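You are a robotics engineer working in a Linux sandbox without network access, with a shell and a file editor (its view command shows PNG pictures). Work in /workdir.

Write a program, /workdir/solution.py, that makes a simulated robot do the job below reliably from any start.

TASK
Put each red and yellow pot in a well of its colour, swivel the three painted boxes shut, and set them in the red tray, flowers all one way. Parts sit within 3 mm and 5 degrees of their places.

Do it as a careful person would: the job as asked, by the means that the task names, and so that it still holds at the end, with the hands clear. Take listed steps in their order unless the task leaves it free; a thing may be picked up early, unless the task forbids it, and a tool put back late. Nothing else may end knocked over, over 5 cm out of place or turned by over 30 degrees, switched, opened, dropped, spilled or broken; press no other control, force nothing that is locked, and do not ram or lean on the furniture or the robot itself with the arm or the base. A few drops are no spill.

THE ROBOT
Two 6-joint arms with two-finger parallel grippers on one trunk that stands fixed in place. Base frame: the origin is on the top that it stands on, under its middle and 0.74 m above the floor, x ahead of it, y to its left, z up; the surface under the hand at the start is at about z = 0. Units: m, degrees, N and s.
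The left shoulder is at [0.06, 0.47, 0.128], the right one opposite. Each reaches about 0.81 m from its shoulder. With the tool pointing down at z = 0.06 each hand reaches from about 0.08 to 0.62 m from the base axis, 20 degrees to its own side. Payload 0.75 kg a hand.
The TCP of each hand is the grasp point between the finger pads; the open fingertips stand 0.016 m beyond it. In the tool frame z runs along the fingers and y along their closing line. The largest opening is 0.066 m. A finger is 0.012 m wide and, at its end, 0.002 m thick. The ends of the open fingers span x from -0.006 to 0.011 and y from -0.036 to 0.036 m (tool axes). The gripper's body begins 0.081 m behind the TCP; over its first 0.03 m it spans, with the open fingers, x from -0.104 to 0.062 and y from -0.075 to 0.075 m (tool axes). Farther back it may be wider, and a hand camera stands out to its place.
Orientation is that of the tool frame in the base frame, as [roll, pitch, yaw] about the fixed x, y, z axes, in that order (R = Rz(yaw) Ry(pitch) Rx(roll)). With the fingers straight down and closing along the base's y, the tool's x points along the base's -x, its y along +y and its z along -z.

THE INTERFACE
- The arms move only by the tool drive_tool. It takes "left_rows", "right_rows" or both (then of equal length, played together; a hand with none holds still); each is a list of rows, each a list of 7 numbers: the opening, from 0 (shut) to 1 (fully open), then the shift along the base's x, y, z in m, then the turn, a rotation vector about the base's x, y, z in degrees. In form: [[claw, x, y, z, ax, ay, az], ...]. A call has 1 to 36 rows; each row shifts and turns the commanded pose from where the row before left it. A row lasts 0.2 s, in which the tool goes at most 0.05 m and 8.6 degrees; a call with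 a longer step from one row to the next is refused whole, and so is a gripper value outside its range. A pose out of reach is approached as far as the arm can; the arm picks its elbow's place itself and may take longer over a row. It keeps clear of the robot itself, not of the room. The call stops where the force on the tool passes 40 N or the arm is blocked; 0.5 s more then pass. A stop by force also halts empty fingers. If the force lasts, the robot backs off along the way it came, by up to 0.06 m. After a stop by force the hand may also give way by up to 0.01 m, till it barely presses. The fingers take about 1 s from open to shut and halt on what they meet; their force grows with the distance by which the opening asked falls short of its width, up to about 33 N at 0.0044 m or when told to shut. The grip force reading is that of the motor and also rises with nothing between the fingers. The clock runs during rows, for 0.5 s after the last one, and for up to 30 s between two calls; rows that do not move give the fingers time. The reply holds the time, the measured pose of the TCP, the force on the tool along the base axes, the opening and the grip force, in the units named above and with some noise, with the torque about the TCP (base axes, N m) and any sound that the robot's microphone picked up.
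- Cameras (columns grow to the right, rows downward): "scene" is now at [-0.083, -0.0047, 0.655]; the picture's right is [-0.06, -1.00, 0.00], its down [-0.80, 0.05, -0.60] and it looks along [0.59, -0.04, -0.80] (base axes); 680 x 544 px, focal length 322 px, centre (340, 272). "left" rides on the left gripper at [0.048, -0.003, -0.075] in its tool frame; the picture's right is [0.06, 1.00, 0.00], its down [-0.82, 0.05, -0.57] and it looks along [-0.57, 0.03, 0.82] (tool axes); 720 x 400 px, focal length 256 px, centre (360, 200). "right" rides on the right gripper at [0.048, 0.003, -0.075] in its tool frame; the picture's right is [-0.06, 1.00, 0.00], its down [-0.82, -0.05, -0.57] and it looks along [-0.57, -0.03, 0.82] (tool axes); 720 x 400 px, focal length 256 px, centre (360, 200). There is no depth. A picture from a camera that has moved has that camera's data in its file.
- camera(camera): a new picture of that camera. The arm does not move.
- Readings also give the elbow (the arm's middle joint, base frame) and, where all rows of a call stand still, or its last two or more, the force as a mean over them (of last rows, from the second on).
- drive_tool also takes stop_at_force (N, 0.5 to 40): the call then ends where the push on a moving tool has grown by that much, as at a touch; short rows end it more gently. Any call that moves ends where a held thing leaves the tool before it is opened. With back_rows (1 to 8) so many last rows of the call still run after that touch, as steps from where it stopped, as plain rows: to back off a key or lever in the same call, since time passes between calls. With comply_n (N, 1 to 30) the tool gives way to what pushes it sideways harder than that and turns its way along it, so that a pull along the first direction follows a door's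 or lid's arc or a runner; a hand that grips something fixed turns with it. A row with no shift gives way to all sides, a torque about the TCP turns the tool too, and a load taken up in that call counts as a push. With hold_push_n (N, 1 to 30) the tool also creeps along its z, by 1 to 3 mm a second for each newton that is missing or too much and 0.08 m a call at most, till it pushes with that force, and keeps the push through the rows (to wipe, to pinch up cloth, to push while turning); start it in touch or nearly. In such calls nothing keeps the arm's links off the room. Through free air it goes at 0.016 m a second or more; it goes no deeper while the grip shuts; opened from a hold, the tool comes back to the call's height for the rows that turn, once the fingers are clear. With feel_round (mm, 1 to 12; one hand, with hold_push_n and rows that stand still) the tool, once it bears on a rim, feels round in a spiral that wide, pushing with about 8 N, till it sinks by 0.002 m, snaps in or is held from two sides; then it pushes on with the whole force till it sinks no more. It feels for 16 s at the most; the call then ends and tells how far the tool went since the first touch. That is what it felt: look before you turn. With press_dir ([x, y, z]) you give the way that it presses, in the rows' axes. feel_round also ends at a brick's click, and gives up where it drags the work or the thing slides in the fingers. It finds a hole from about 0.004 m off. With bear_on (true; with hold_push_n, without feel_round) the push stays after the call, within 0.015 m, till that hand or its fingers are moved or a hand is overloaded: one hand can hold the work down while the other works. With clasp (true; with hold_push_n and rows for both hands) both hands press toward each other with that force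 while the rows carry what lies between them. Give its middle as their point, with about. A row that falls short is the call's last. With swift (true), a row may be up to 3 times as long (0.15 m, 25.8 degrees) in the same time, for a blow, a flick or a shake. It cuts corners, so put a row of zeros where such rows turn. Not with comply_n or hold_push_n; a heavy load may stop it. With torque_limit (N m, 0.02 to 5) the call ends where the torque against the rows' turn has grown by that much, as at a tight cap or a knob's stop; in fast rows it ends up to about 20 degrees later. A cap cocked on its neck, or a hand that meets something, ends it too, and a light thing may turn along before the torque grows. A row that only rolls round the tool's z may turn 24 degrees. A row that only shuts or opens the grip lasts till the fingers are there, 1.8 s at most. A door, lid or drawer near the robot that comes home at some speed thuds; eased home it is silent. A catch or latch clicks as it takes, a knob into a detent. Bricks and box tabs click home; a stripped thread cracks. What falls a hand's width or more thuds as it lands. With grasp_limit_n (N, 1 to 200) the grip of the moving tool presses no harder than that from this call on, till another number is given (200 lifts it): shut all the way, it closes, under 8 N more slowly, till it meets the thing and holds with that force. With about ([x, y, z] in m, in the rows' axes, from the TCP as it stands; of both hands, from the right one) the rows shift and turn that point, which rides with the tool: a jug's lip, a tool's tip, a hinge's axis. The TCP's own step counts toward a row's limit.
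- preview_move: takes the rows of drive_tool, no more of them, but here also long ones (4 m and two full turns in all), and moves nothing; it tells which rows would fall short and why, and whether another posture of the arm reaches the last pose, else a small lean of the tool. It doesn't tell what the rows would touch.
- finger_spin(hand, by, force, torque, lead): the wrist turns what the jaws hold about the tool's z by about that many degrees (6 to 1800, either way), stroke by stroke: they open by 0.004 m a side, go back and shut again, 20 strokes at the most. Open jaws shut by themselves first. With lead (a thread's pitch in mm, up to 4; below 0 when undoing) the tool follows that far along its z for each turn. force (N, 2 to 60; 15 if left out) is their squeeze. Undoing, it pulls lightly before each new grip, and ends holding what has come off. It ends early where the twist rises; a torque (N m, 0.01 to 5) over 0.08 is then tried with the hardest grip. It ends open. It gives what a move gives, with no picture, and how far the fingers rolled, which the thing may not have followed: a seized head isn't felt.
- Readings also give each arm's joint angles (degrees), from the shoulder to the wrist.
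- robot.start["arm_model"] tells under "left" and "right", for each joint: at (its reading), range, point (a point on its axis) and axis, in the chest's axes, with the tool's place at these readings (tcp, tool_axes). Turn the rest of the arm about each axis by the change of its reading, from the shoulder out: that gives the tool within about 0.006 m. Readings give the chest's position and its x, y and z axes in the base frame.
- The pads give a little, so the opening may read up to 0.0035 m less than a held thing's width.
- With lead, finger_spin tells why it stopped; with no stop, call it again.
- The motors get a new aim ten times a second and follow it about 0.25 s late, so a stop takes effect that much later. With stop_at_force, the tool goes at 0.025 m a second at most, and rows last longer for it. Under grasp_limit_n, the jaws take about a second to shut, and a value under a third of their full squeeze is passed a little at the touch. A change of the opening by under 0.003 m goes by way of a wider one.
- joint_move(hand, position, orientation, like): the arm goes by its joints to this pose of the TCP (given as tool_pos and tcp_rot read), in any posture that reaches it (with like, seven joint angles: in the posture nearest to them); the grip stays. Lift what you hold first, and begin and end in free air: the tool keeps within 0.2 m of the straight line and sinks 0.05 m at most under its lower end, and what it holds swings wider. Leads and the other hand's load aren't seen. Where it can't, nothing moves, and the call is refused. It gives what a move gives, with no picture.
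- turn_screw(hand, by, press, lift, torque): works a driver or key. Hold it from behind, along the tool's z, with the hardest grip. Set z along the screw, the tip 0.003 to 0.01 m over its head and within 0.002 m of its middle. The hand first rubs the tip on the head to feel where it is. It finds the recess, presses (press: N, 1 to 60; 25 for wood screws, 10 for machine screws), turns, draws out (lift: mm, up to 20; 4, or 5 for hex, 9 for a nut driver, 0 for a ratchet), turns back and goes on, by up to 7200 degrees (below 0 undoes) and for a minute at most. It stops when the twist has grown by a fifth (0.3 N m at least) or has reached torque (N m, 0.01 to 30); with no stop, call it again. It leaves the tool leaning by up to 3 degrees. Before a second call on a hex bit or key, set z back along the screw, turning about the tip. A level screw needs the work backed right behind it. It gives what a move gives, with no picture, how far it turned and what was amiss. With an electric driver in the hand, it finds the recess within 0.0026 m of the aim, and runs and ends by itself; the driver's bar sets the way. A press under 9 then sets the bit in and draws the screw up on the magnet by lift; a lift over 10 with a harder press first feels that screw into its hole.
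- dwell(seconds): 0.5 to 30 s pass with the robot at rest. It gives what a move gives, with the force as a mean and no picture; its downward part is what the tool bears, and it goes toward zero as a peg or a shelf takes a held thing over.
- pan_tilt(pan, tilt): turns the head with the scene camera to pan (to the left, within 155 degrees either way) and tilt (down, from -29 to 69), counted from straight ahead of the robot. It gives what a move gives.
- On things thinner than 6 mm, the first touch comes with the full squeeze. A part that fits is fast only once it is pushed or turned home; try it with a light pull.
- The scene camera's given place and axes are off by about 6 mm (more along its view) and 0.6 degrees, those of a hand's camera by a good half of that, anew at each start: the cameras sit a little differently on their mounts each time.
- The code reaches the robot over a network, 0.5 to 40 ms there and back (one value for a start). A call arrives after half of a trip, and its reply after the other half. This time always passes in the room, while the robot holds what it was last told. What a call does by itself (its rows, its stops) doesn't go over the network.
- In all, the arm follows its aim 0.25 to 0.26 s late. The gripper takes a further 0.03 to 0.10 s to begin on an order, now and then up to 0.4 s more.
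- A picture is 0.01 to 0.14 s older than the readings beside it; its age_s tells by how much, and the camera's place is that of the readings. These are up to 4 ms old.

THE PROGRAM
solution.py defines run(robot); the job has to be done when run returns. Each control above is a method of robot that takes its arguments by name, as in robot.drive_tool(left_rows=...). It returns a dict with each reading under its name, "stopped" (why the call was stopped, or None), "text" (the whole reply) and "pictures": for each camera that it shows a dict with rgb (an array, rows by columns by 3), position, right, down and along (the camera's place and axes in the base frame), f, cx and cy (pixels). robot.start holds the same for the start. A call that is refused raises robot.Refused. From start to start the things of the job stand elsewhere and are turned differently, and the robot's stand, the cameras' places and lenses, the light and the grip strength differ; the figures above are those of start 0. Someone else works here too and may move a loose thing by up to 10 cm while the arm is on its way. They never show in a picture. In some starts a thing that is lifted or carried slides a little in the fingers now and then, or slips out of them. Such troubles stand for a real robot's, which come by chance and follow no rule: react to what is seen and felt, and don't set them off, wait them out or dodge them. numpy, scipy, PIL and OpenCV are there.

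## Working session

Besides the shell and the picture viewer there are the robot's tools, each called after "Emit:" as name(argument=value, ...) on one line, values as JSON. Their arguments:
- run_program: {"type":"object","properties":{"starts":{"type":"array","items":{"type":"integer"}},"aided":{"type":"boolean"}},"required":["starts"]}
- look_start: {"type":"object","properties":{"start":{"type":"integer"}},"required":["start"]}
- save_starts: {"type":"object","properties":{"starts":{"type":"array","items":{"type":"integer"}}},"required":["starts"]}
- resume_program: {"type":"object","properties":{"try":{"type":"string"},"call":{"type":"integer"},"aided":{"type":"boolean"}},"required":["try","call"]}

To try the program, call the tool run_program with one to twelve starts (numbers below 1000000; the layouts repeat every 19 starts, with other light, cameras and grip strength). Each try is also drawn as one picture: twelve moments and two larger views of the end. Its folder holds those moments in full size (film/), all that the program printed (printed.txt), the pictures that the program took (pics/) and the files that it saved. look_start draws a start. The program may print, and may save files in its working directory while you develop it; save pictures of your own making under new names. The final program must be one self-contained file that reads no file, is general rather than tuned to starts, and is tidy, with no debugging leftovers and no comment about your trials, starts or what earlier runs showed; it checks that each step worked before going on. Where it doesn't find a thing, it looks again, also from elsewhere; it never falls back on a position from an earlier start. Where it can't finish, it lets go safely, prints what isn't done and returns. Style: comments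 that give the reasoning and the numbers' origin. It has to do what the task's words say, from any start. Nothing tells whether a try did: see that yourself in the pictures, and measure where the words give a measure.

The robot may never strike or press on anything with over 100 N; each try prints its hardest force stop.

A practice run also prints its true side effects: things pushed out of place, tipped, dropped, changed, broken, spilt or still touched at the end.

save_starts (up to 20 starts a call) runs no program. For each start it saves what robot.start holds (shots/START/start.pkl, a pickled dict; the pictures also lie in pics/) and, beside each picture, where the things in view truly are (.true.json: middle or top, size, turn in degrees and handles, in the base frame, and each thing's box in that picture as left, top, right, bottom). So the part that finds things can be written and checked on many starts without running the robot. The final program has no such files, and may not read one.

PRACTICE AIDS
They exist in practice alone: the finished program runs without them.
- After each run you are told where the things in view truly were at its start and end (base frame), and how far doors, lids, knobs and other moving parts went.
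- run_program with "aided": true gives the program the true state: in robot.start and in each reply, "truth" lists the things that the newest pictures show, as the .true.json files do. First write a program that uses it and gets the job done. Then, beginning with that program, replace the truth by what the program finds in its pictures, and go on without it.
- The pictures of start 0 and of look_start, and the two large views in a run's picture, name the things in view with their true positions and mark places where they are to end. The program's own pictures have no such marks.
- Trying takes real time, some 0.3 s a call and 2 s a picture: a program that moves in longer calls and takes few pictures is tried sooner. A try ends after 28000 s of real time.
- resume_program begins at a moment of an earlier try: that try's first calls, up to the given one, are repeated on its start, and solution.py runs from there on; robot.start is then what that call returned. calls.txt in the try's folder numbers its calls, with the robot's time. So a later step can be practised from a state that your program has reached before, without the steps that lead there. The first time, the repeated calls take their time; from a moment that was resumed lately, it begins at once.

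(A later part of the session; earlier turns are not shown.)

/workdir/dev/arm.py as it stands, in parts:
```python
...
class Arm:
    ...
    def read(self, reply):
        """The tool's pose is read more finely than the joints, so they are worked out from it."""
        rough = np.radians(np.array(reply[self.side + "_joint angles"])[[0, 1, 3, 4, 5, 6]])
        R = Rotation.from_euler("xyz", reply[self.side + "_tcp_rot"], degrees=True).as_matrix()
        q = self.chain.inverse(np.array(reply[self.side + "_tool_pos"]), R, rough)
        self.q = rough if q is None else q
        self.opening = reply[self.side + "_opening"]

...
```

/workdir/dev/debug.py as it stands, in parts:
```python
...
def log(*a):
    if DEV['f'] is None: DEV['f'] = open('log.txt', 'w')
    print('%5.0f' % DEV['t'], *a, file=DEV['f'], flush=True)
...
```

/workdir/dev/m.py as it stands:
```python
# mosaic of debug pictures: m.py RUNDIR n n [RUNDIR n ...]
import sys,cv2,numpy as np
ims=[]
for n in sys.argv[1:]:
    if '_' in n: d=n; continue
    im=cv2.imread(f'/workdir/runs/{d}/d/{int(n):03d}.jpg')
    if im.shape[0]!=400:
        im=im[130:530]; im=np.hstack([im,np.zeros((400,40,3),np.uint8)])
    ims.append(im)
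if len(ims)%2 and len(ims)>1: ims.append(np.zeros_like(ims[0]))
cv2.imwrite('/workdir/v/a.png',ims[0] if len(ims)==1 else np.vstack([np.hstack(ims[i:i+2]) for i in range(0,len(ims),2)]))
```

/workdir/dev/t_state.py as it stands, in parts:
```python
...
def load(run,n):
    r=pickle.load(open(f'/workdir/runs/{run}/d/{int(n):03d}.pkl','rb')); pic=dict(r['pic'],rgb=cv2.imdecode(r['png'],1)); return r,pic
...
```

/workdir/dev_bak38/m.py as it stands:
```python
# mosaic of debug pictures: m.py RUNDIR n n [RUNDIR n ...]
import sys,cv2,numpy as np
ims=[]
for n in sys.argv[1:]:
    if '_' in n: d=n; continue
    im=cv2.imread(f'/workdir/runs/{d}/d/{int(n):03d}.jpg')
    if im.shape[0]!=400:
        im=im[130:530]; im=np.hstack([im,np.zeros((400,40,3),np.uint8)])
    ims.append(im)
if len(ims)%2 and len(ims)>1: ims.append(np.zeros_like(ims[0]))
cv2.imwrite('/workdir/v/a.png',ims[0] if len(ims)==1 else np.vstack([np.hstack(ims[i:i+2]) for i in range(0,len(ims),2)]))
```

```bash
cd /workdir/dev; awk '/ 1166 STEP/,/ 1202 SURVEY/' ../runs/039_start4021/log.txt | cut -c1-200; cat shapes.py | head -60; cat hand.py | head -50; sed -n 1,46p things.py; sed -n 72,150p things.py; python3 m.py 039_start4021 68 69 70 71
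```

```text
 1166 STEP carry_aside right box (618,-228)->(500,-208) merit -2.61 grip x-14 z18 yaw 0 lean -20 open 63
 1166 travel right [ 617.5 -242.9   74.2] yaw 137 room 0.016 z [249.9 239.2 227.4 213.8 198.1 180.6 162.  143.5 126.  110.3  96.7  84.9  74.2]
 1184   drive 24 [  0.1 -11.2   0.2] [ 1.7  5.1 -9.3 -2.2  6.2 -1.1] sag [-1.8  1.1 -4.3  1.8  2.7 -1. ]
 1184   fit #68 box share 0.96 n 275 [ 622.2 -230.7  135.4  130.    -2.1   -0.7    0.2    0.2    0.2    0.1]
 1184 offset [ 2.3 -0.7  0.9] 0.0
 1186   drive 4 [-7.1 -4.3 -5. ] [  0.4   7.3 -15.1  -0.9   8.3  -1.2] sag [-0.4  2.4 -5.6  0.5  4.1 -1.9]
 1186   fit #69 box share 0.98 n 245 [ 618.9 -228.9  136.8  130.1   -0.5    0.2    0.1    0.1    0.1    0.1]
 1187   drive 2 [-10.3  -6.3 -12.7] [  0.2   6.9 -15.8  -0.3   8.   -1. ] sag [-0.1  3.8 -7.  -0.3  5.4 -2.9]
 1189   drive 3 [-10.1  -6.5 -12.6] [  0.    6.3 -14.7   0.3   7.1  -0.2] sag [ 0.1  5.2 -8.4 -0.5  6.8 -3.7]
 1190   drive 3 [-10.4  -6.6 -12.6] [  0.1   5.6 -13.3   0.1   6.   -0.2] sag [ 0.1  6.6 -9.8 -0.3  8.2 -3.9]
 1192   drive 3 [-10.7  -6.6 -12.8] [  0.    5.6 -13.5   0.2   6.   -0.5] sag [  0.1   7.9 -11.1  -0.3   9.6  -4. ]
 1193   drive 2 [ -9.2  -0.1 -10.7] [-0.5  1.3 -4.6  0.3  1.5  0.5] sag [  0.1   9.3 -12.5  -0.1  10.9  -4.4]
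 1193   fit #70 box share 0.40 n 89 [ 616.  -234.1  145.   129.3    0.3    0.1    0.4    0.1    0.1    0.2]
 1193 TROUBLE the box is not where it was 
 1193 travel right [ 259.9 -469.9  250. ] yaw -0 room -1.000 z [ 52.7  52.5  52.3  55.1  77.  101.4 127.3 153.2 177.7 199.6 218.6 235.  250. ]
 1202   drive 29 [12.  -0.2 12.9] [-1.6 -8.5  8.5  1.9 -8.6  3.7] sag [ -0.1   9.8 -13.1  -0.   11.5  -4.2]
 1202 SURVEY #71 cpu 281 b(388,267,115,l0RYS|1.00 0.89) b(169,171,-7,l0RYS|1.00 0.85) b(548,-343,147,l124RY|0.96 0.67) t(334,18,5|0.00 0.00)
# ---- The parts ----

# Dimensions of the parts in metres, measured in close pictures. A box's x runs from its yellow
# well to its red one; the lid opens counter-clockwise about the pivot, and its flower ends up at +x.
BOX_HALF = np.array([0.0494, 0.0239])
BOX_TOP, LID_TOP = 0.0263, 0.0327
PIVOT = np.array([-0.0451, -0.0194, 0.0])
LID_OPEN = np.radians(130.0)
LIDS = np.radians([0, 12, 25, 40, 55, 70, 85, 100, 115, 130])       # near enough to each other for an edge fit
AJAR = 0.15         # below this angle a lid stays within the open jaws, and looks shut from afar
TOPPLED_HALF, TOPPLED_TOP = np.array([BOX_HALF[0], LID_TOP / 2]), 2 * BOX_HALF[1]      # a shut box on its side
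FLOWER = np.array([0.024, 0.0, LID_TOP])
WELL_X = {RED: 0.0229, YELLOW: -0.0229}
WELL_R, RING_R, WELL_FLOOR = 0.0198, 0.0221, 0.0025
POT_R, POT_H, MOUTH_R, RIM_R = 0.0165, 0.017, 0.0098, 0.013
TRAY_HALF = np.array([0.066, 0.108])               # x along the pockets, y across them
TRAY_TOP, POCKET_FLOOR = 0.016, 0.004
POCKET_HALF = np.array([0.0507, 0.0253])
POCKET_Y = (-0.068, 0.0, 0.068)
STRIPE_X, STRIPE_HALF = 0.0591, np.array([0.0012, 0.100])


def ring(radius, z, count, x=0.0):
    a = np.arange(count) * 2 * np.pi / count
    return np.c_[x + radius * np.cos(a), radius * np.sin(a), np.full(count, z)]


def rectangle(half, z, centre=(0.0, 0.0), corner=0.0):
    """Counter-clockwise corner points; rounded corners get three points each."""
    points = []
    for k, sign in enumerate([(1, 1), (-1, 1), (-1, -1), (1, -1)]):
        for a in (np.pi / 2 * (k + np.array([0.0, 0.5, 1.0])) if corner else [0.0]):
            points.append(centre + sign * (half - corner) + corner * np.array([np.cos(a), np.sin(a)]))
    return np.c_[points, np.full(len(points), z)]


def prism(half, low, high, corner=0.0):
    return np.vstack([rectangle(half, low, corner=corner), rectangle(half, high, corner=corner)])


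def along(polygon, spacing):
    """Points spread along a closed polygon, and the polygon's direction at each."""
    points, directions = [], []
    for a, b in zip(polygon, np.roll(polygon, -1, 0)):
        count = int(round(np.linalg.norm(b - a) / spacing))
        if count:
            points.append(a + (b - a) * ((np.arange(count) + 0.5) / count)[:, None])
            directions.append(np.tile(unit(b - a), (count, 1)))
    if not points:
        return np.zeros((0, 3)), np.zeros((0, 3))
    return np.vstack(points), np.vstack(directions)


def swivel(points, lid):
    """Points of the shut lid, carried round the pivot to the opening angle."""
    return (points - PIVOT) @ rz(lid).T + PIVOT


BODY = prism(BOX_HALF, 0.0, BOX_TOP)
LID = prism(BOX_HALF + 0.0003, BOX_TOP + 0.0003, LID_TOP, corner=0.004)
# ---- The hand ----

# The fingers in the tool's frame, measured in the hand cameras' pictures: their ends, and how
# their edges run per metre of height above the end.
TIP_Z, TIP_NEAR, TIP_FAR, TIP_THICK = 0.016, 0.0088, -0.0017, 0.002
TIP = np.array([(TIP_NEAR + TIP_FAR) / 2, 0.0, TIP_Z])      # midway between the fingertips
OUTER_EDGE, INNER_EDGE = np.array([0.21, 0.42, -1.0]), np.array([-0.365, 0.10, -1.0])


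def finger_outline(opening, side):
    """One finger's contour as its camera sees it, from the knuckle round the tip and back."""
    near, far = np.array([TIP_NEAR, opening / 2, TIP_Z]), np.array([TIP_FAR, opening / 2, TIP_Z])
    knuckle = near + [0, 0.0005, 0] + 0.054 * OUTER_EDGE
    points = [knuckle + [0, 0.08, 0], knuckle, near + [0, 0.0005, 0], near, far, far + 0.085 * INNER_EDGE,
              far + 0.085 * INNER_EDGE + [0, 0.2, 0]]
    return np.array(points) * [1, side, 1]


def locate_mount(view, place, axes, opening):
    """The hand camera's true place in the tool's frame, from the open fingertips in its picture."""
    light = cv2.GaussianBlur(view.rgb.max(2), (0, 0), 0.7)
    points, normals = [], []
    for side in (-1, 1):
        _, knuckle, outer, near, far, root, _ = finger_outline(opening, side)
        for a, b in ((outer + 0.25 * (knuckle - outer), outer), (near, far), (far, far + 0.15 * (root - far))):
            line = a + (b - a) * np.linspace(0.1, 0.9, 12)[:, None]
            way = unit(np.diff(view.pixel((np.array([a, b]) - place) @ axes.T), axis=0)[0])
            points.append(line)
            normals.append(np.tile(side * np.array([-way[1], way[0]]), (12, 1)))
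    points, normals = np.vstack(points), np.vstack(normals)

    def contrast(shifts, gap):
        at = view.pixel((points - place - shifts[:, None]) @ axes.T)
        outside, inside = (map_coordinates(light, (at + s * gap * normals)[..., ::-1].transpose(2, 0, 1), order=1)
                           for s in (1, -1))
        return np.tanh(np.log((outside + 5) / (inside + 5)) / 1.5).mean(1)

    best = np.zeros(3)
    for radius, gap in ((0.012, 3.0), (0.002, 1.2), (0.0004, 0.8)):     # the mount is off by a few millimetres
        steps = np.linspace(-radius, radius, 17)
        shifts = best + np.stack(np.meshgrid(steps, steps, steps), -1).reshape(-1, 3)
        best = shifts[contrast(shifts, gap).argmax()]
    return place + best


@functools.lru_cache(maxsize=64)
def finger_points(millimetres):
    """Points on the outside of both fingers at this opening."""
    points = []
    for h in (0.0, 0.006, 0.012, 0.02, 0.03, 0.045, 0.06, 0.08):
# ---- The things of the job ----

class Thing:
    """A part of the job: the middle of its foot, its turn about the vertical and, for a box, its lid's angle."""
    round, on_tray, toppled = False, False, False
    yaw_spread = 0.1        # how well its yaw is guessed before an edge fit
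    handicap = 0            # by how many edge points its fit must beat a likelier guess

    def __init__(self, at, yaw=0.0, lid=0.0):
        self.at, self.yaw, self.lid = np.array(at, float), yaw, lid
        self.tilt = np.zeros(3)     # a rotation vector; only a close look at a box on the tray gives it a value

    def world(self, points):
        R = rz(self.yaw)
        return points @ (turn(self.tilt) @ R if self.tilt.any() else R).T + self.at

    def local(self, points):
        return (points - self.at) @ rz(self.yaw)

    def moved(self, at, yaw=None, lid=None):
        """A copy that stands elsewhere."""
        other = copy.copy(self)
        Thing.__init__(other, at, self.yaw if yaw is None else yaw, self.lid if lid is None else lid)
        return other

    def following(self, before, after):
        """This thing as it would stand if it went along with another, from before to after."""
        return self.moved(after.world(before.local(self.at)), self.yaw + after.yaw - before.yaw)

    def apart(self, other):
        return np.linalg.norm(self.at[:2] - other.at[:2])

    def clear_of(self, others, distance):
        return all(self.apart(other) > distance for other in others)

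    def facing(self, view):
        return self

    def hide_in(self, view, margin):
        for solid in self.solids():
            seen = (self.world(solid) - view.place) @ view.axes.T
            if seen[:, 2].min() > 0.02:
                pixels = view.pixel(seen)
                view.hide(pixels[hull(pixels)], margin)



    def solids(self):
        return [BODY, swivel(LID, self.lid)]

    def skin(self):
        """Points round its underside."""
        foot = np.vstack([along(rectangle(BOX_HALF, 0.0), 0.016)[0], rectangle(BOX_HALF, 0.0)])
        return np.vstack([foot, swivel(foot + BOX_TOP * UP, self.lid)])

    def blocks(self):
        """What the hands must keep clear of: (middle, yaw, half sizes, rounding, top)."""
        return [(self.at, self.yaw, BOX_HALF, 0.0, self.at[2] + BOX_TOP),
                (self.world(swivel(np.zeros(3), self.lid)), self.yaw + self.lid, BOX_HALF, 0.0, self.at[2] + LID_TOP)]

    def facing(self, view):
        """A shut box has the same outline both ways round; the flower tells which is right."""
        petals = ring(0.008, 0.0, 16) + FLOWER
        if self.lid < AJAR and view.redness(self.world(petals * [-1, 1, 1])) > view.redness(self.world(petals)) + 0.05:
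            return self.moved(self.at, wrap(self.yaw + np.pi))
        return self

    def other_lids(self):
        """The boxes for which it may have been mistaken: with the same body, or with the same lid."""
        ways = []
        for lid in LIDS[np.abs(LIDS - self.lid) > 2 * AJAR]:
            yaw = self.yaw + self.lid - lid
            ways += [self.moved(self.at, lid=lid), self.moved(self.world(PIVOT) - rz(yaw) @ PIVOT, yaw, lid)]
        for way in ways:
            way.handicap = 12
        return ways

    def unchanged(self, old):
        """Whether it stands like the other, as far as the two cameras' errors let that be told."""
        return self.apart(old) < 0.025 and np.cos(self.yaw - old.yaw) > 0.95 and abs(self.lid - old.lid) < AJAR

    def rolled(self):
        """The two ways in which it can lie under the same lid with one long side on the tray's rim."""
        ways = []
        for roll in np.array([-1, 1]) * (TRAY_TOP - POCKET_FLOOR) / self.width:
            ways.append(self.moved(self.world(np.array([0.0, LID_TOP * roll, (TRAY_TOP - POCKET_FLOOR) / 2]))))
            ways[-1].tilt, ways[-1].handicap = roll * rz(self.yaw)[:, 0], 6
        return ways

    def well(self, colour, z):
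        return self.world(np.array([WELL_X[colour], 0.0, z]))

    def content(self, view, colour):
        """Whether a close picture shows a pot in this well and, if it leans, the direction in the box's frame
        in which its rim is highest. Level or wedged, a pot has its mouth within 3 mm of the same place."""
        def pose(x):
            R = rz(self.yaw) @ turn([x[3], x[4], 0.0])
            foot = self.well(colour, WELL_FLOOR + POT_H) + x[:3] - POT_H * R[:, 2]
            return view.axes @ R, view.axes @ (foot - view.place), 0.0

        def best(guesses):
            spread = np.diag([0.002, 0.002, 0.002, 0.1, 0.1]) ** 2
            fits = [Fit(view, lambda *_: rim_edges(Pot(self.at, colour)), pose, guess, spread, (8, 5, 3, 2))
                    for guess in guesses]
            return max(fits, key=lambda fit: fit.merit - fit.surprise)

        # A level pot shows nearly its whole rim, and the fit is good to 3 degrees.
        level = best([x, y, -0.001, 0.0, 0.0] for x, y, _ in ring(0.002, 0.0, 4))
        log("in well", colour, "share %.2f" % level.share, level.x * [1000, 1000, 1000, 57.3, 57.3])  # DEV
        if level.share > 0.7 and np.linalg.norm(level.x[3:]) < np.radians(4.0):
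            return True, None
        # A leaning one shows over half of it; an empty well's painted floor matches less.
        leaning = best([0.0, 0.0, 0.002, x, y] for tilt in (0.35, 0.65) for x, y, _ in ring(tilt, 0.0, 8))
        log("aslant", colour, "share %.2f" % leaning.share, leaning.x * [1000, 1000, 1000, 57.3, 57.3])  # DEV
        if leaning.share > 0.52:
            return True, unit(np.array([-leaning.x[4], leaning.x[3], 0.0]))
        return False, None


class ToppledBox(Box):
    """A shut box that has been dropped and lies on one of its long sides."""
    name, width, toppled, handicap = "toppled box", LID_TOP, True, 6

    def probes(self, gap):
        top = along(rectangle(TOPPLED_HALF - 0.003, TOPPLED_TOP), 0.008)[0]
```

```bash
cd /workdir/dev; sed -n 225,275p plan.py; cat t_plan.py t_stuck.py t_state.py; python3 - <<'E'
import json,glob,numpy as np
out=[]
for s in range(19):
    fs=glob.glob(f'/workdir/shots/{s}/**/*.true.json',recursive=True)
    seen={}
    for f in fs:
        d=json.load(open(f))
        for t in (d if isinstance(d,list) else d.get('things',[])):
            if 'box' in t['name']: seen[tuple(np.round(t['middle'],2))]=t
    for t in seen.values():
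        p=np.array(t['middle'][:2]); yaw=[v for k,v in t.items() if 'turn' in k][0]
        rs=[(np.linalg.norm(p-[0.06,sg*0.47]),np.degrees(np.arctan2(*(p-[0.06,sg*0.47])[::-1]))) for sg in (1,-1)]
        r,b=min(rs); out.append((r,s,p,abs((yaw-b+90)%180-90)))
for o in sorted(out,key=lambda o:-o[0])[:14]: print('%.3f'%o[0],o[1],o[2],'angle to radial %.0f'%o[3])
print(len(out))
E
```

```text
                            break
            if moves:
                return best_of(moves)
        return None

    def turn_up(self, arm, pot):
        """A quarter turn that ends at a roomy place, where the next one can start."""
        grips = self.grips(arm, pot, LYING_GRIPS if pot.quarters == 1 else INVERTED_GRIPS)
        grips = sorted(grips, key=lambda pair: -pair[0])[:4]
        targets = [(cost, Pot(place.at, pot.colour, pot.quarters - 1, yaw))
                   for cost, place in self.free_places(pot, [arm], wanted=0.09)[:8] for yaw in YAWS] if grips else []
        return self.move(arm, pot, grips, targets)

    def look_down(self, thing, height):
        """The best (arm, pose) with the fingertips at this height from which a box or the tray lies across
        the picture, above the fingers, or None."""
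        options, across = [], np.sin if thing is self.table.tray else np.cos
        for arm in self.arms:
            bearing, radius = arm.polar(thing.at)
            tip = thing.at + height * UP - max(radius - 0.645 + height, 0.0) * rz(bearing)[:, 0]
            turns = [(yaw, lean) for yaw in thing.yaw + YAWS[::2] for lean in (0.0, 0.25)]
            back = 0.4 * (height - 0.085)       # the camera looks ahead past the fingertips
            poses = [(tip - (back + 0.06 * lean) * rz(yaw)[:, 0], attitude(yaw, lean)) for yaw, lean in turns]
            costs = [0.2 * abs(across(yaw - thing.yaw)) + lean for yaw, lean in turns]
            merits = self.merits(arm, poses, FULL_OPENING, self.table.blocks()) - costs
            k = self.first_reachable(arm, merits, poses)
            if k is not None:
                options.append((merits[k], arm, poses[k]))
        return max(options, key=lambda option: option[0])[1:] if options else None

    def look_at(self, spot):
        """The (arm, pose) from which most of a pot at this spot would show past the boxes, or None."""
        pot = ring(0.012, POT_H / 2, 8) + spot
        views = list(itertools.product(YAWS, (0.0, 0.06, 0.12, 0.17), (0.055, 0.08)))
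        poses = [(spot + z * UP - back * rz(yaw)[:, 0], attitude(yaw, 0.25 * (back > 0.1))) for yaw, back, z in views]
        options = []
        for arm in self.arms:
            rays = np.array([tip + R @ (arm.mount - TIP) for tip, R in poses])[:, None] - pot
            blocked = np.zeros(rays.shape[:2], bool)
            for z in (0.012, 0.019, BOX_TOP, 0.03, LID_TOP):
                crossings = (pot + rays * (z - POT_H / 2) / rays[..., 2:]) * [1, 1, 0]
                blocked |= gap_to([box.blocks()[int(z > BOX_TOP)] for box in self.table.boxes], crossings) < 0.002
            costs = 2 * blocked.mean(1) + [back for _, back, _ in views]
            merits = self.merits(arm, poses, FULL_OPENING, self.table.blocks()) - costs
            k = self.first_reachable(arm, merits, poses)
            if k is not None:
                options.append((merits[k], arm, poses[k]))
        return max(options, key=lambda option: option[0])[1:] if options else None

    def supposing(self, thing, place, question):
        """The answer to a question if the thing stood at that place."""
# plans whole jobs offline on the surveyed start pictures (or the truth), assuming that every step works
import sys,json,os; os.chdir('/tmp'); exec(open(os.environ.get('SOL','/workdir/solution.py')).read())
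class Rb: pass
def truth(s):
    T=json.load(open(f'/workdir/shots/{s}/pics/000_scene.true.json')); return T if isinstance(T,list) else T.get('things',T)
def setup(s):
    rb=Rb(); rb.start=pickle.load(open(f'/workdir/shots/{s}/start.pkl','rb')); job=Job(rb); [setattr(a,"calibrated",True) for a in job.arms]; tb=job.table
    v=View(rb.start['pictures']['scene']); v.label[v.label==DARK]=TABLE; tb.survey(v)
    T=truth(s)
    for h in('left','right'):
        X=json.load(open(f'/workdir/shots/{s}/pics/000_{h}.true.json')); X=X if isinstance(X,list) else X.get('things',X)
        T+=[x for x in X if all(x['centre']!=t['centre'] for t in T)]
    tb.boxes=[Box(np.r_[t['centre'][:2],0],np.radians(t['yaw']),LID_OPEN) for t in T if 'pine' in t['name']]
    tb.pots=[Pot(np.r_[t['centre'][:2],0],RED if 'red' in t['name'] else YELLOW) for t in T if t['name'].endswith(' pot')]
    t=[t for t in T if 'tray' in t['name']][0]; tb.tray=Tray(np.r_[t['centre'][:2],0],np.radians(t['yaw']+90))
    return job
def simulate(job,verbose):
    tb=job.table; out=[]; worst=9
    for n in range(40):
        if not job.undone(): break
        step=job.next_step()
        if step is None: out.append('STUCK'); break
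        if verbose: print(describe(step))
        name=step[0].__name__; m=step[1]
        if name=='look_over':
            for b in tb.boxes: b.confirmed=True
            continue
        if name=='shut': m.lid=0.; m.shut=True; m.yaw-=0.15; out.append('s'); continue
        worst=min(worst,m.merit)
        L=tb.pots if m.thing.round else tb.boxes; L.remove(m.thing)
        if name=='fill': m.anchor.filled[m.thing.colour]=True; out.append('f'+'!'*int(m.grip.lean!=0))
        else:
            new=m.thing.moved(m.target.at,0. if m.thing.round else m.target.yaw); L.append(new)
            if name=='seat': tb.relate(new); new.seated=True; out.append('T'+'!'*int(m.grip.lean!=0))
            else: out.append(('p' if new.round else 'B')+'!'*int(m.grip.lean!=0))
    return ''.join(out),worst
if __name__=='__main__':
  for s in map(int,sys.argv[1:]):
    job=setup(s); n=len(job.table.pots); t0=time.time(); print(s,n,*simulate(job,len(sys.argv)<3),'%.0fs'%(time.time()-t0),flush=True)
import sys; A=sys.argv[1:]; sys.argv=['x']; __name__='t'
exec(open('/workdir/dev/t_plan.py').read())
ims=[]
for s in map(int,A):
    job=setup(s); tb=job.table; print(s,simulate(job,False)); 
    print(' pots',[(p.name,np.round(p.at[:2]*1000),[round(max([m for m,_ in job.planner.grips(a,p)],default=-9),2) for a in job.arms]) for p in tb.pots])
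    print(' boxes',[(np.round(b.at[:2]*1000),b.filled,[round(max([m for m,_ in job.planner.grips(a,b)],default=-9),2) for a in job.arms]) for b in tb.boxes])
    pic=job.robot.start['pictures']['scene']; os.makedirs('d',exist_ok=True); DEV['n']=0; dev_survey(View(pic),tb,pic); ims.append(cv2.imread('d/001.jpg')[60:460])
cv2.imwrite('/workdir/v/a.png',np.hstack(ims))
# restores the table from a run's survey picture: t_state.py RUN n
import sys,json,os; os.chdir('/tmp'); exec(open('/workdir/solution.py').read())
class Rb: pass
def load(run,n):
    r=pickle.load(open(f'/workdir/runs/{run}/d/{int(n):03d}.pkl','rb')); pic=dict(r['pic'],rgb=cv2.imdecode(r['png'],1)); return r,pic
def restore(run,n):
    s=int(run.split('start')[1])%19
    rb=Rb(); rb.start=pickle.load(open(f'/workdir/shots/{s}/start.pkl','rb')); job=Job(rb); [setattr(a,"calibrated",True) for a in job.arms]; tb=job.table
    r,pic=load(run,n)
    for at,yaw,lid,filled,shut,seated in r['boxes']:
        b=Box(at,yaw,lid); b.filled,b.shut,b.seated=filled,shut,seated; tb.boxes.append(b)
    v=View(pic); tb.allowed=distance_to(find_backdrop(v))>0.012; tb.tray=find_tray(v,tb.allowed)
    for b in tb.boxes: tb.relate(b)
    tb.survey(v); os.makedirs('d',exist_ok=True); DEV['n']=0; dev_survey(v,tb,pic)
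    return job
if __name__=='__main__':
    job=restore(*sys.argv[1:3]); t0=time.time(); step=job.next_step(); print(open('log.txt').read(), step and describe(step), time.time()-t0)Traceback (most recent call last):
  File "<stdin>", line 9, in <module>
KeyError: 'middle'
```

```bash
cd /workdir/dev; python3 - <<'E'
import json,glob,re,numpy as np
out=[]
for s in range(19):
    fs=glob.glob(f'/workdir/shots/{s}/pics/*.true.json')
    seen={}
    for f in fs:
        d=json.load(open(f))
        for t in (d if isinstance(d,list) else d.get('things',[])):
            if 'pine' in t['name'] or t['name'].endswith(' pot') or 'tray' in t['name']: seen[tuple(np.round(t['centre'],3))]=t
    for t in seen.values():
        p=np.array(t['centre'][:2]); yaw=t['yaw']
        rs=[(np.linalg.norm(p-[0.06,sg*0.47]),np.degrees(np.arctan2(*(p-[0.06,sg*0.47])[::-1]))) for sg in (1,-1)]
        r,b=min(rs); out.append((r,s,p,abs((yaw-b+90)%180-90),t['name']))
for k in ('pine','pot','tray'):
  o_=[o for o in out if k in o[4]]
  for o in sorted(o_,key=lambda o:-o[0])[:8]: print('%.3f'%o[0],o[1],o[2],'angle to radial %.0f'%o[3],o[4])
  print(len(o_))
mx=[]
for f in sorted(glob.glob('/workdir/runs/0[23]*/log.txt')):
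    S=[np.array(m.split(),float) for m in re.findall(r'sag \[(.*?)\]',open(f).read())]
    if S: mx.append((np.abs(S).max(),f[14:-8],np.abs(S).max(0)))
for m in sorted(mx,key=lambda m:-m[0])[:14]: print(m)
print(np.median([m[2] for m in mx],0))
E
```

```text
0.608 12 [ 0.618 -0.229] angle to radial 64 painted pine box
0.606 9 [ 0.489 -0.042] angle to radial 30 painted pine box
0.512 5 [0.43  0.116] angle to radial 58 painted pine box
0.494 4 [ 0.215 -0.001] angle to radial 77 painted pine box
0.475 17 [ 0.259 -0.039] angle to radial 38 painted pine box
0.470 4 [ 0.423 -0.172] angle to radial 47 painted pine box
0.465 2 [0.489 0.29 ] angle to radial 68 painted pine box
0.458 6 [ 0.147 -0.02 ] angle to radial 22 painted pine box
57
0.628 7 [0.479 0.002] angle to radial 5 yellow pot
0.600 4 [0.446 0.011] angle to radial 14 red pot
0.595 3 [0.469 0.038] angle to radial 16 yellow pot
0.585 10 [0.425 0.013] angle to radial 35 red pot
0.583 3 [ 0.472 -0.057] angle to radial 77 red pot
0.579 12 [ 0.451 -0.043] angle to radial 76 yellow pot
0.571 2 [ 0.413 -0.021] angle to radial 5 red pot
0.570 0 [ 0.478 -0.083] angle to radial 31 red pot
114
0.555 13 [0.367 0.008] angle to radial 78 red gift tray
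0.535 6 [0.327 0.006] angle to radial 29 red gift tray
0.523 12 [0.329 0.022] angle to radial 26 red gift tray
0.505 11 [0.361 0.064] angle to radial 21 red gift tray
0.501 2 [0.307 0.034] angle to radial 30 red gift tray
0.497 16 [0.346 0.064] angle to radial 36 red gift tray
0.493 14 [0.354 0.074] angle to radial 56 red gift tray
0.476 3 [0.322 0.072] angle to radial 22 red gift tray
19
(np.float64(25.7), '031_start2021', array([ 3.2, 15.3, 14. ,  3.7, 25.7,  4. ]))
(np.float64(13.1), '039_start4021', array([ 1.9,  9.8, 13.1,  2.8, 11.5,  4.4]))
(np.float64(8.0), '038_start4023', array([3.1, 2.4, 4.9, 2.7, 8. , 2.2]))
(np.float64(4.9), '026_start1041', array([2.5, 2.5, 4.9, 0.4, 3.2, 2.5]))
(np.float64(4.9), '031_start2017', array([1.1, 2.6, 2.1, 4.9, 2.3, 4.7]))
(np.float64(3.9), '026_start1029', array([2.3, 2.2, 3.9, 0.5, 2.8, 2.3]))
(np.float64(3.7), '037_start4012', array([1.7, 1.7, 3.7, 0.7, 2.8, 1. ]))
(np.float64(3.4), '032_start2016', array([0.7, 1.7, 0.9, 3. , 1.5, 3.4]))
(np.float64(3.2), '034_start3006', array([1.1, 2.6, 3.2, 2.7, 2.9, 2.2]))
(np.float64(3.1), '031_start2016', array([0.3, 1.3, 1.1, 2.9, 1.8, 3.1]))
(np.float64(2.9), '020_start229', array([1.3, 1.7, 2.6, 0.9, 2.9, 1.2]))
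(np.float64(2.8), '021_start1009', array([0.5, 1.7, 1. , 2.7, 1.8, 2.8]))
(np.float64(2.8), '033_start3001', array([1.1, 1.1, 2.8, 2. , 2.6, 2.2]))
(np.float64(2.6), '020_start44', array([1.9, 1.5, 2.6, 1. , 1.7, 1.7]))
[0.6 1.4 1.3 0.8 1.9 1.1]
```

View /workdir/v/a.png

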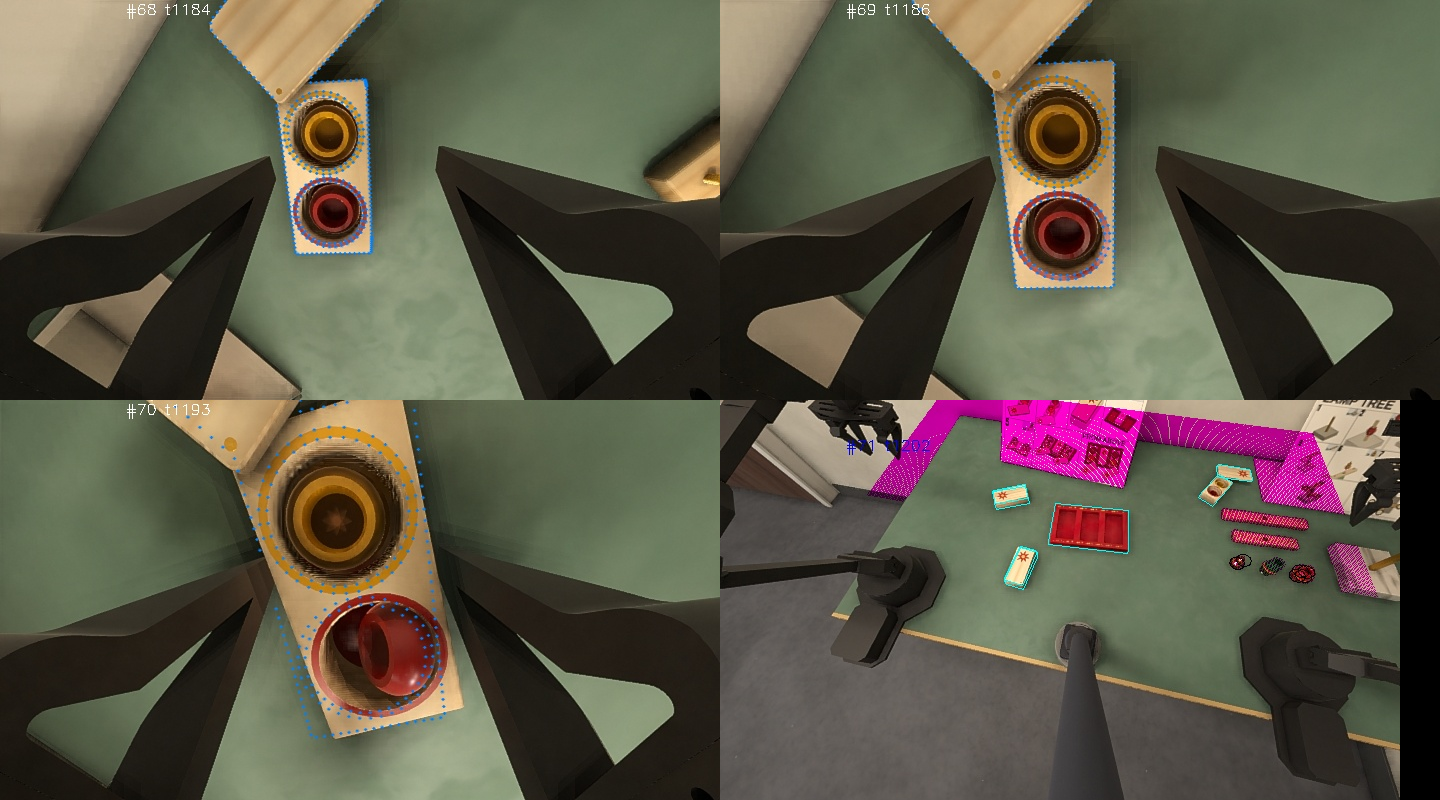

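```bash
cd /workdir/runs; for r in 031_start2021 038_start4023; do echo == $r; grep -n "drive\|STOP\|TROUBLE\|STEP" $r/log.txt | awk '/STOP/{c=40} c>0{print; c--}' | cut -c1-150 | head -48; done
```

```text
== 031_start2021
592:  699 STOP right t: 699.2 | left_tool_pos: [0.2534, 0.4674, 0.2675] | left_tcp_rot: [-178.8, 0.3, -177.6] | left_wrist_force: [0.7, -0.7, -0.6] | 
593:  699 TROUBLE the right arm was stopped: stopped in row 6 (right hand): the force on the tool passed its limit at 44 N (the readings are from afte
595:  705   drive 23 [10.   2.9  7.4] [-2.2 -2.5  3.1  1.2 -1.1 -1.4] sag [-0.3  2.5  1.2 -0.3 -2.6 -0.4]
597:  705 STEP carry_aside right box (428,-195)->(324,-288) merit 1.02 grip x-28 z18 yaw 0 lean 0 open 63
599:  714   drive 13 [ 2.9 -6.1  2.8] [ 0.7 -0.4  1.2  0.2 -2.1  0.7] sag [-1.7  1.2  2.5  0.7 -3.5 -1.5]
602:  717   drive 4 [ 0.7 -2.4  2. ] [ 0.3  0.   0.4 -0.  -0.9 -0. ] sag [-1.1  0.8  3.5  0.9 -4.9 -1. ]
604:  719   drive 1 [-1.6 -1.3  0.3] [ 0.   0.1 -0.1 -0.  -0.4 -0.1] sag [-1.   0.8  3.7  0.8 -5.2 -1. ]
605:  720   drive 1 [-1.6 -1.5  0. ] [ 0.  -0.1  0.1 -0.  -0.7  0.1] sag [-1.   0.9  3.6  0.8 -5.3 -1. ]
606:  722   drive 1 [-0.8 -0.2 -0.3] [-0.1  0.  -0.1  0.  -0.1 -0.1] sag [-1.   0.8  3.7  0.8 -5.6 -1. ]
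607:  724   drive 3 [ 1.5 -0.4 19.2] [ 0.1  2.5 -0.   0.1 -0.9  0.1] sag [-1.   0.8  3.6  0.8 -5.6 -1. ]
609:  727   drive 4 [ 3.  -0.4 19.6] [ 0.2  2.5  0.   0.1 -0.7  0.1] sag [-0.9  1.5  3.6  0.9 -5.9 -1. ]
610:  729   drive 4 [ 3.4 -0.2 19.6] [ 0.3  2.5 -0.   0.  -0.5  0.3] sag [-0.9  2.1  3.6  0.9 -6.2 -0.9]
611:  731   drive 4 [ 4.2 -0.2 19.5] [ 0.3  2.3  0.3  0.  -0.7  0.3] sag [-0.8  2.7  3.6  0.9 -6.3 -0.8]
612:  733 STOP right t: 732.9 | left_tool_pos: [0.2534, 0.4675, 0.2671] | left_tcp_rot: [-178.8, 0.3, -177.6] | left_wrist_force: [0.2, -0.2, 0.0] | l
613:  733 TROUBLE the right arm was stopped: stopped in row 6 (right hand): the force on the tool passed its limit at 40 N (the readings are from afte
615:  738   drive 16 [19.3  7.2  8.1] [-0.8 -3.9  4.2 -1.2 -0.4 -0.6] sag [-0.7  3.3  3.7  0.9 -6.6 -0.7]
617:  738 STEP carry_aside right box (429,-193)->(260,-256) merit 1.04 grip x-14 z18 yaw 180 lean 10 open 63
619:  746   drive 21 [ 4.2 -8.2  1.3] [ 1.   0.2 -0.   0.4 -0.5 -0.1] sag [-1.3  1.9  5.1 -0.  -6.9 -1.3]
622:  748   drive 4 [-1.9 -5.   1.2] [ 0.2  0.7 -0.9  0.3 -0.   0.3] sag [-0.5  2.1  5.1  0.3 -7.3 -1.3]
624:  750   drive 1 [-0.1 -2.   0.2] [ 0.1  0.4 -0.5  0.1  0.3  0.1] sag [-0.4  2.3  4.7  0.4 -7.3 -1.3]
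625:  752   drive 1 [-0.1 -1.3 -0.5] [ 0.  -0.  -0.   0.3 -0.1 -0.1] sag [-0.4  2.4  4.6  0.4 -7.2 -1.2]
626:  754   drive 3 [-1.   2.1 20.1] [-0.3  2.7 -0.2 -0.  -0.8 -0.1] sag [-0.4  2.4  4.6  0.5 -7.3 -1.2]
628:  756   drive 4 [ 0.3  4.7 20.1] [-0.3  2.4  0.2 -0.3 -0.7 -0.1] sag [-0.5  3.   4.5  0.5 -7.5 -1.3]
629:  759   drive 4 [ 0.6  4.8 20. ] [-0.3  2.5  0.1 -0.3 -0.4 -0. ] sag [-0.6  3.6  4.5  0.4 -7.8 -1.3]
630:  761   drive 4 [ 1.3  5.2 19.7] [-0.3  2.4  0.1 -0.3 -0.3 -0. ] sag [-0.7  4.2  4.6  0.3 -7.9 -1.3]
631:  763 STOP right t: 762.8 | left_tool_pos: [0.2534, 0.4675, 0.2671] | left_tcp_rot: [-178.8, 0.3, -177.6] | left_wrist_force: [-0.6, 0.1, 0.0] | l
632:  763 TROUBLE the right arm was stopped: stopped in row 6 (right hand): the force on the tool passed its limit at 42 N (the readings are from afte
634:  769   drive 23 [25.6 11.2 13.4] [-3.9 -5.4  6.4  0.8 -1.2 -2.5] sag [-0.8  4.8  4.6  0.2 -8.  -1.3]
636:  769 STEP carry_aside right box (432,-193)->(324,-272) merit 1.05 grip x14 z18 yaw 0 lean 10 open 63
638:  776   drive 12 [ 2.1 -0.7  0.6] [ 0.3 -1.7  2.8 -0.4 -3.1  3.4] sag [-2.2  3.5  6.   0.8 -9.  -2.7]
641:  778   drive 3 [-1.3 -3.1  5.5] [ 0.3  0.5  0.3 -0.2 -1.4  2.1] sag [ -1.9   2.1   7.4   0.5 -10.4  -1.3]
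643:  781   drive 2 [-1.6 -3.2  4.5] [ 0.2  0.5  0.1 -0.2 -1.1  1.4] sag [ -1.8   2.3   7.5   0.4 -10.8  -0.7]
644:  782   drive 1 [-0.8 -1.6  2.2] [ 0.1  0.4 -0.2 -0.1 -0.2  1.1] sag [ -1.7   2.5   7.5   0.4 -11.2  -0.2]
645:  784   drive 1 [-1.3 -1.2  1.1] [-0.   0.   0.1  0.  -0.7  0.4] sag [ -1.7   2.6   7.4   0.3 -11.3   0.1]
646:  786   drive 1 [-0.6 -1.7  2. ] [ 0.1  0.3 -0.1  0.1 -0.3  0.5] sag [ -1.7   2.6   7.5   0.3 -11.5   0.3]
647:  788   drive 3 [ 1.4 -1.4 20.2] [ 0.1  2.6 -0.2  0.2 -1.   0.3] sag [ -1.6   2.7   7.4   0.4 -11.7   0.4]
649:  790   drive 4 [ 3.7 -2.6 20.5] [ 0.3  2.7 -0.1  0.5 -0.7  0.1] sag [ -1.6   3.3   7.4   0.5 -12.    0.6]
650:  792   drive 4 [ 4.7 -2.  20.1] [ 0.4  2.5  0.1  0.4 -0.6 -0.1] sag [ -1.5   3.9   7.3   0.6 -12.2   0.6]
651:  794   drive 4 [ 5.  -2.  20.1] [ 0.4  2.6 -0.2  0.5 -0.2  0.1] sag [ -1.4   4.5   7.3   0.8 -12.5   0.6]
652:  797   drive 4 [ 5.3 -1.7 19.9] [ 0.4  2.5  0.   0.5 -0.4 -0.1] sag [ -1.2   5.1   7.3   0.9 -12.5   0.6]
653:  797 TROUBLE the right hand did not get round the box 
655:  802   drive 15 [31.2 11.9 -5.3] [-2.9 -5.4  3.   0.   3.  -3.3] sag [ -1.1   5.8   7.3   1.1 -12.7   0.6]
657:  802 STEP calibrate right
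659:  808   drive 11 [ -5.2  -8.8 -16.6] [ 0.3 -0.6 -2.4  0.5  1.3 -0.6] sag [ -2.5   4.4   8.6   1.1 -11.3  -0.8]
663:  813   drive 16 [-0.4 -2.8 -7.8] [ 0.8  0.1 -1.7 -1.2  2.   0.3] sag [ -2.2   3.9   7.3   1.5 -10.3  -1.2]
668:  818   drive 14 [22.8  8.5  9.5] [-3.  -4.3  4.9  0.5 -0.3 -2.5] sag [-1.5  3.9  5.9  0.5 -8.9 -1. ]
670:  818 STEP carry_aside right box (425,-217)->(276,-272) merit 1.32 grip x14 z18 yaw 180 lean 0 open 63
672:  826   drive 19 [ -0.9 -10.6   3. ] [ 1.9  1.6 -1.9 -1.5  0.7  2.1] sag [-2.9  2.6  7.3  0.9 -9.1 -2.4]
== 038_start4023
529:  619 STOP right t: 618.8 | left_tool_pos: [0.2661, 0.4717, 0.2645] | left_tcp_rot: [-177.1, -0.8, -178.9] | left_wrist_force: [-0.3, -0.6, -1.0] 
530:  619 TROUBLE the right arm was stopped: stopped in row 5 (right hand): the force on the tool passed its limit at 40 N (the readings are from afte
532:  624   drive 21 [11.7 -4.6  3.2] [ 2.1 -2.   2.  -0.7  0.3  0.2] sag [-0.1  2.4  0.9  0.  -2.4  1.6]
534:  624 STEP carry_aside right box (384,-693)->(228,-320) merit 0.54 grip x0 z18 yaw 0 lean -10 open 63
536:  640   drive 17 [-0.1  6.3  1.8] [-0.5 -0.7  1.6 -1.  -3.2  0.4] sag [ 1.2  1.   2.2 -0.5 -2.1  1.8]
539:  642   drive 4 [-2.8  9.6  1.7] [-0.8  0.4  0.1 -1.  -2.2  0.4] sag [ 0.8  0.4  3.5 -1.2 -3.5  2. ]
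541:  644   drive 2 [-3.5  9.8 -0.4] [-0.8  0.3 -0.3 -0.8 -1.7  0.1] sag [ 0.5  0.6  3.5 -1.6 -4.1  2.2]
542:  645   drive 2 [-2.5  9.3 -0.1] [-0.7  0.3 -0.2 -1.  -1.6 -0. ] sag [ 0.3  0.7  3.4 -1.9 -4.7  2.2]
543:  646   drive 2 [-1.4  8.7 -0.2] [-0.7  0.2 -0.2 -1.  -1.2  0.1] sag [ 0.   0.8  3.4 -2.2 -5.3  2.2]
544:  648   drive 2 [-0.1  6.1  0.3] [-0.6  0.2 -0.1 -0.5 -0.7 -0. ] sag [-0.2  0.8  3.3 -2.6 -5.7  2.2]
545:  649 STOP right t: 649.3 | left_tool_pos: [0.2663, 0.4719, 0.2645] | left_tcp_rot: [-177.1, -0.8, -178.9] | left_wrist_force: [-0.3, -0.3, -0.6] 
546:  649 TROUBLE the right arm was stopped: stopped in row 5 (right hand): the force on the tool passed its limit at 44 N (the readings are from afte
548:  654   drive 21 [20.3 -4.9 -5.7] [-0.5 -1.  -0.5  2.   5.2 -2.7] sag [-0.4  0.9  3.2 -2.7 -5.9  2.2]
550:  654 STEP carry_aside right box (385,-693)->(388,-288) merit 0.35 grip x-14 z18 yaw 0 lean 32 open 56
552:  669   drive 16 [4.8 5.8 3.8] [-1.8  1.2 -1.5  2.8  1.4 -2.4] sag [-0.8  0.1  2.8 -1.4 -4.6  0.8]
555:  672   drive 5 [4.6 3.8 6. ] [-1.   1.1 -0.6  1.1  0.6 -0.8] sag [-2.2  1.1  1.6  0.  -3.4 -0.5]
557:  673   drive 2 [4.1 2.  4.3] [-0.6  0.7 -0.2  0.8  0.5 -1. ] sag [-2.6  1.4  1.4  0.4 -3.2 -0.8]
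558:  675   drive 2 [2.5 2.6 1.9] [-0.6  0.3 -0.2  0.5  0.2 -0.6] sag [-2.8  1.7  1.3  0.7 -3.  -1.2]
559:  676   drive 1 [ 1.3  2.3 -1.4] [-0.   0.2 -0.4 -0.4  0.9  0.5] sag [-3.   1.8  1.2  0.9 -2.9 -1.4]
560:  677   drive 1 [ 1.2  1.8 -0.9] [-0.3  0.  -0.2  0.1  0.4 -0.4] sag [-3.   1.9  1.1  0.7 -2.6 -1.2]
561:  678 STOP right t: 678.4 | left_tool_pos: [0.2664, 0.472, 0.2644] | left_tcp_rot: [-177.1, -0.8, -178.9] | left_wrist_force: [0.1, 0.4, -0.7] | l
562:  678 TROUBLE the right arm was stopped: stopped in row 5 (right hand): the force on the tool passed its limit at 43 N (the readings are from afte
564:  684   drive 24 [22.2  0.3  2. ] [ 2.2 -3.6  2.9 -2.4  1.5  0.7] sag [-3.1  1.9  1.   0.8 -2.5 -1.4]
572:  684 STEP calibrate right
574:  730   drive 14 [10.6 19.5  9.8] [-3.1  1.9 -0.7 -0.2  0.2 -1.3] sag [-1.7  0.5  2.4 -0.6 -1.3 -0.8]
578:  734   drive 16 [-10.8  -2.1  -2.5] [ 2.1 -0.7  0.4 -1.7 -2.4  1.9] sag [-3.1  1.9  1.8 -0.8 -1.1 -1.8]
581:  734 TROUBLE the box is not where it was 
583:  738   drive 11 [17.5 -5.1 -0.5] [ 1.1 -3.   2.   0.4  1.3 -0. ] sag [-1.7  1.3  2.1 -2.1 -2.5 -0.4]
587:  738 STEP calibrate right
589:  761   drive 14 [ 0.6 22.2  5.7] [-3.4  2.6 -2.6  1.2  0.2 -2.1] sag [-0.9 -0.1  3.5 -1.8 -1.5 -0.4]
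591:  761 TROUBLE the box is not where it was 
593:  765   drive 14 [12.5 -0.2  1.2] [ 1.3 -3.   2.3 -1.1 -0.2  0.8] sag [-2.2  1.3  2.1 -0.8 -1.3 -1.8]
595:  765 STEP calibrate right
597:  777   drive 11 [-8.4  7.1  1.2] [ 0.3  0.5 -0.5 -0.8 -2.3  1.7] sag [-1.2 -0.1  3.5 -1.7 -1.5 -1.2]
599:  777 TROUBLE the box is not where it was 
601:  780   drive 10 [14.  -3.3 -3.8] [ 0.2 -2.   0.6  0.7  2.1 -0.5] sag [-1.   0.3  3.1 -2.4 -2.9  0.2]
603:  780 STEP calibrate right
606:  780 STEP carry_aside right box (390,-698)->(420,-272) merit -1.05 grip x28 z18 yaw 180 lean 32 open 56
608:  807   drive 21 [-4.7  7.3  7.5] [-1.8  2.2 -1.8  1.9 -0.8 -0. ] sag [-0.8 -1.   3.6 -1.8 -1.5 -0.2]
610:  807 TROUBLE the box is not where it was 
612:  813   drive 22 [13.7  0.4  3.8] [ 1.2 -2.   2.1 -1.3  0.8 -0.7] sag [-2.2  0.3  2.2 -0.4 -2.1 -0.3]
614:  813 STEP calibrate right
623:  813 STEP carry_aside right box (386,-703)->(228,-320) merit 0.20 grip x-14 z18 yaw 180 lean 0 open 63
625:  866   drive 16 [-5.9 15.1 11.9] [-1.9  0.6  1.6  0.9 -6.1 -2.4] sag [-1.2 -1.   3.6 -1.5 -1.5 -0.8]
628:  868   drive 4 [-15.6   6.5   1.7] [ 0.4  0.4 -0.4  0.1 -4.   0.9] sag [-2.6 -0.6  4.9 -0.7 -2.8 -2.2]
630:  870   drive 3 [-7.8  5.5 -0.8] [-0.1 -0.1 -0.  -0.  -2.4 -0.3] sag [-2.3 -0.2  4.6 -0.7 -4.2 -1.5]
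631:  871   drive 2 [-5.6  2.5  0.1] [-0.  -0.1  0.2  0.3 -1.9 -0. ] sag [-2.3 -0.3  4.6 -0.7 -4.8 -1.6]
632:  872   drive 1 [-3.2  2.6  0.3] [-0.  -0.1  0.2 -0.  -1.4  0. ] sag [-2.3 -0.3  4.6 -0.6 -5.4 -1.6]
```

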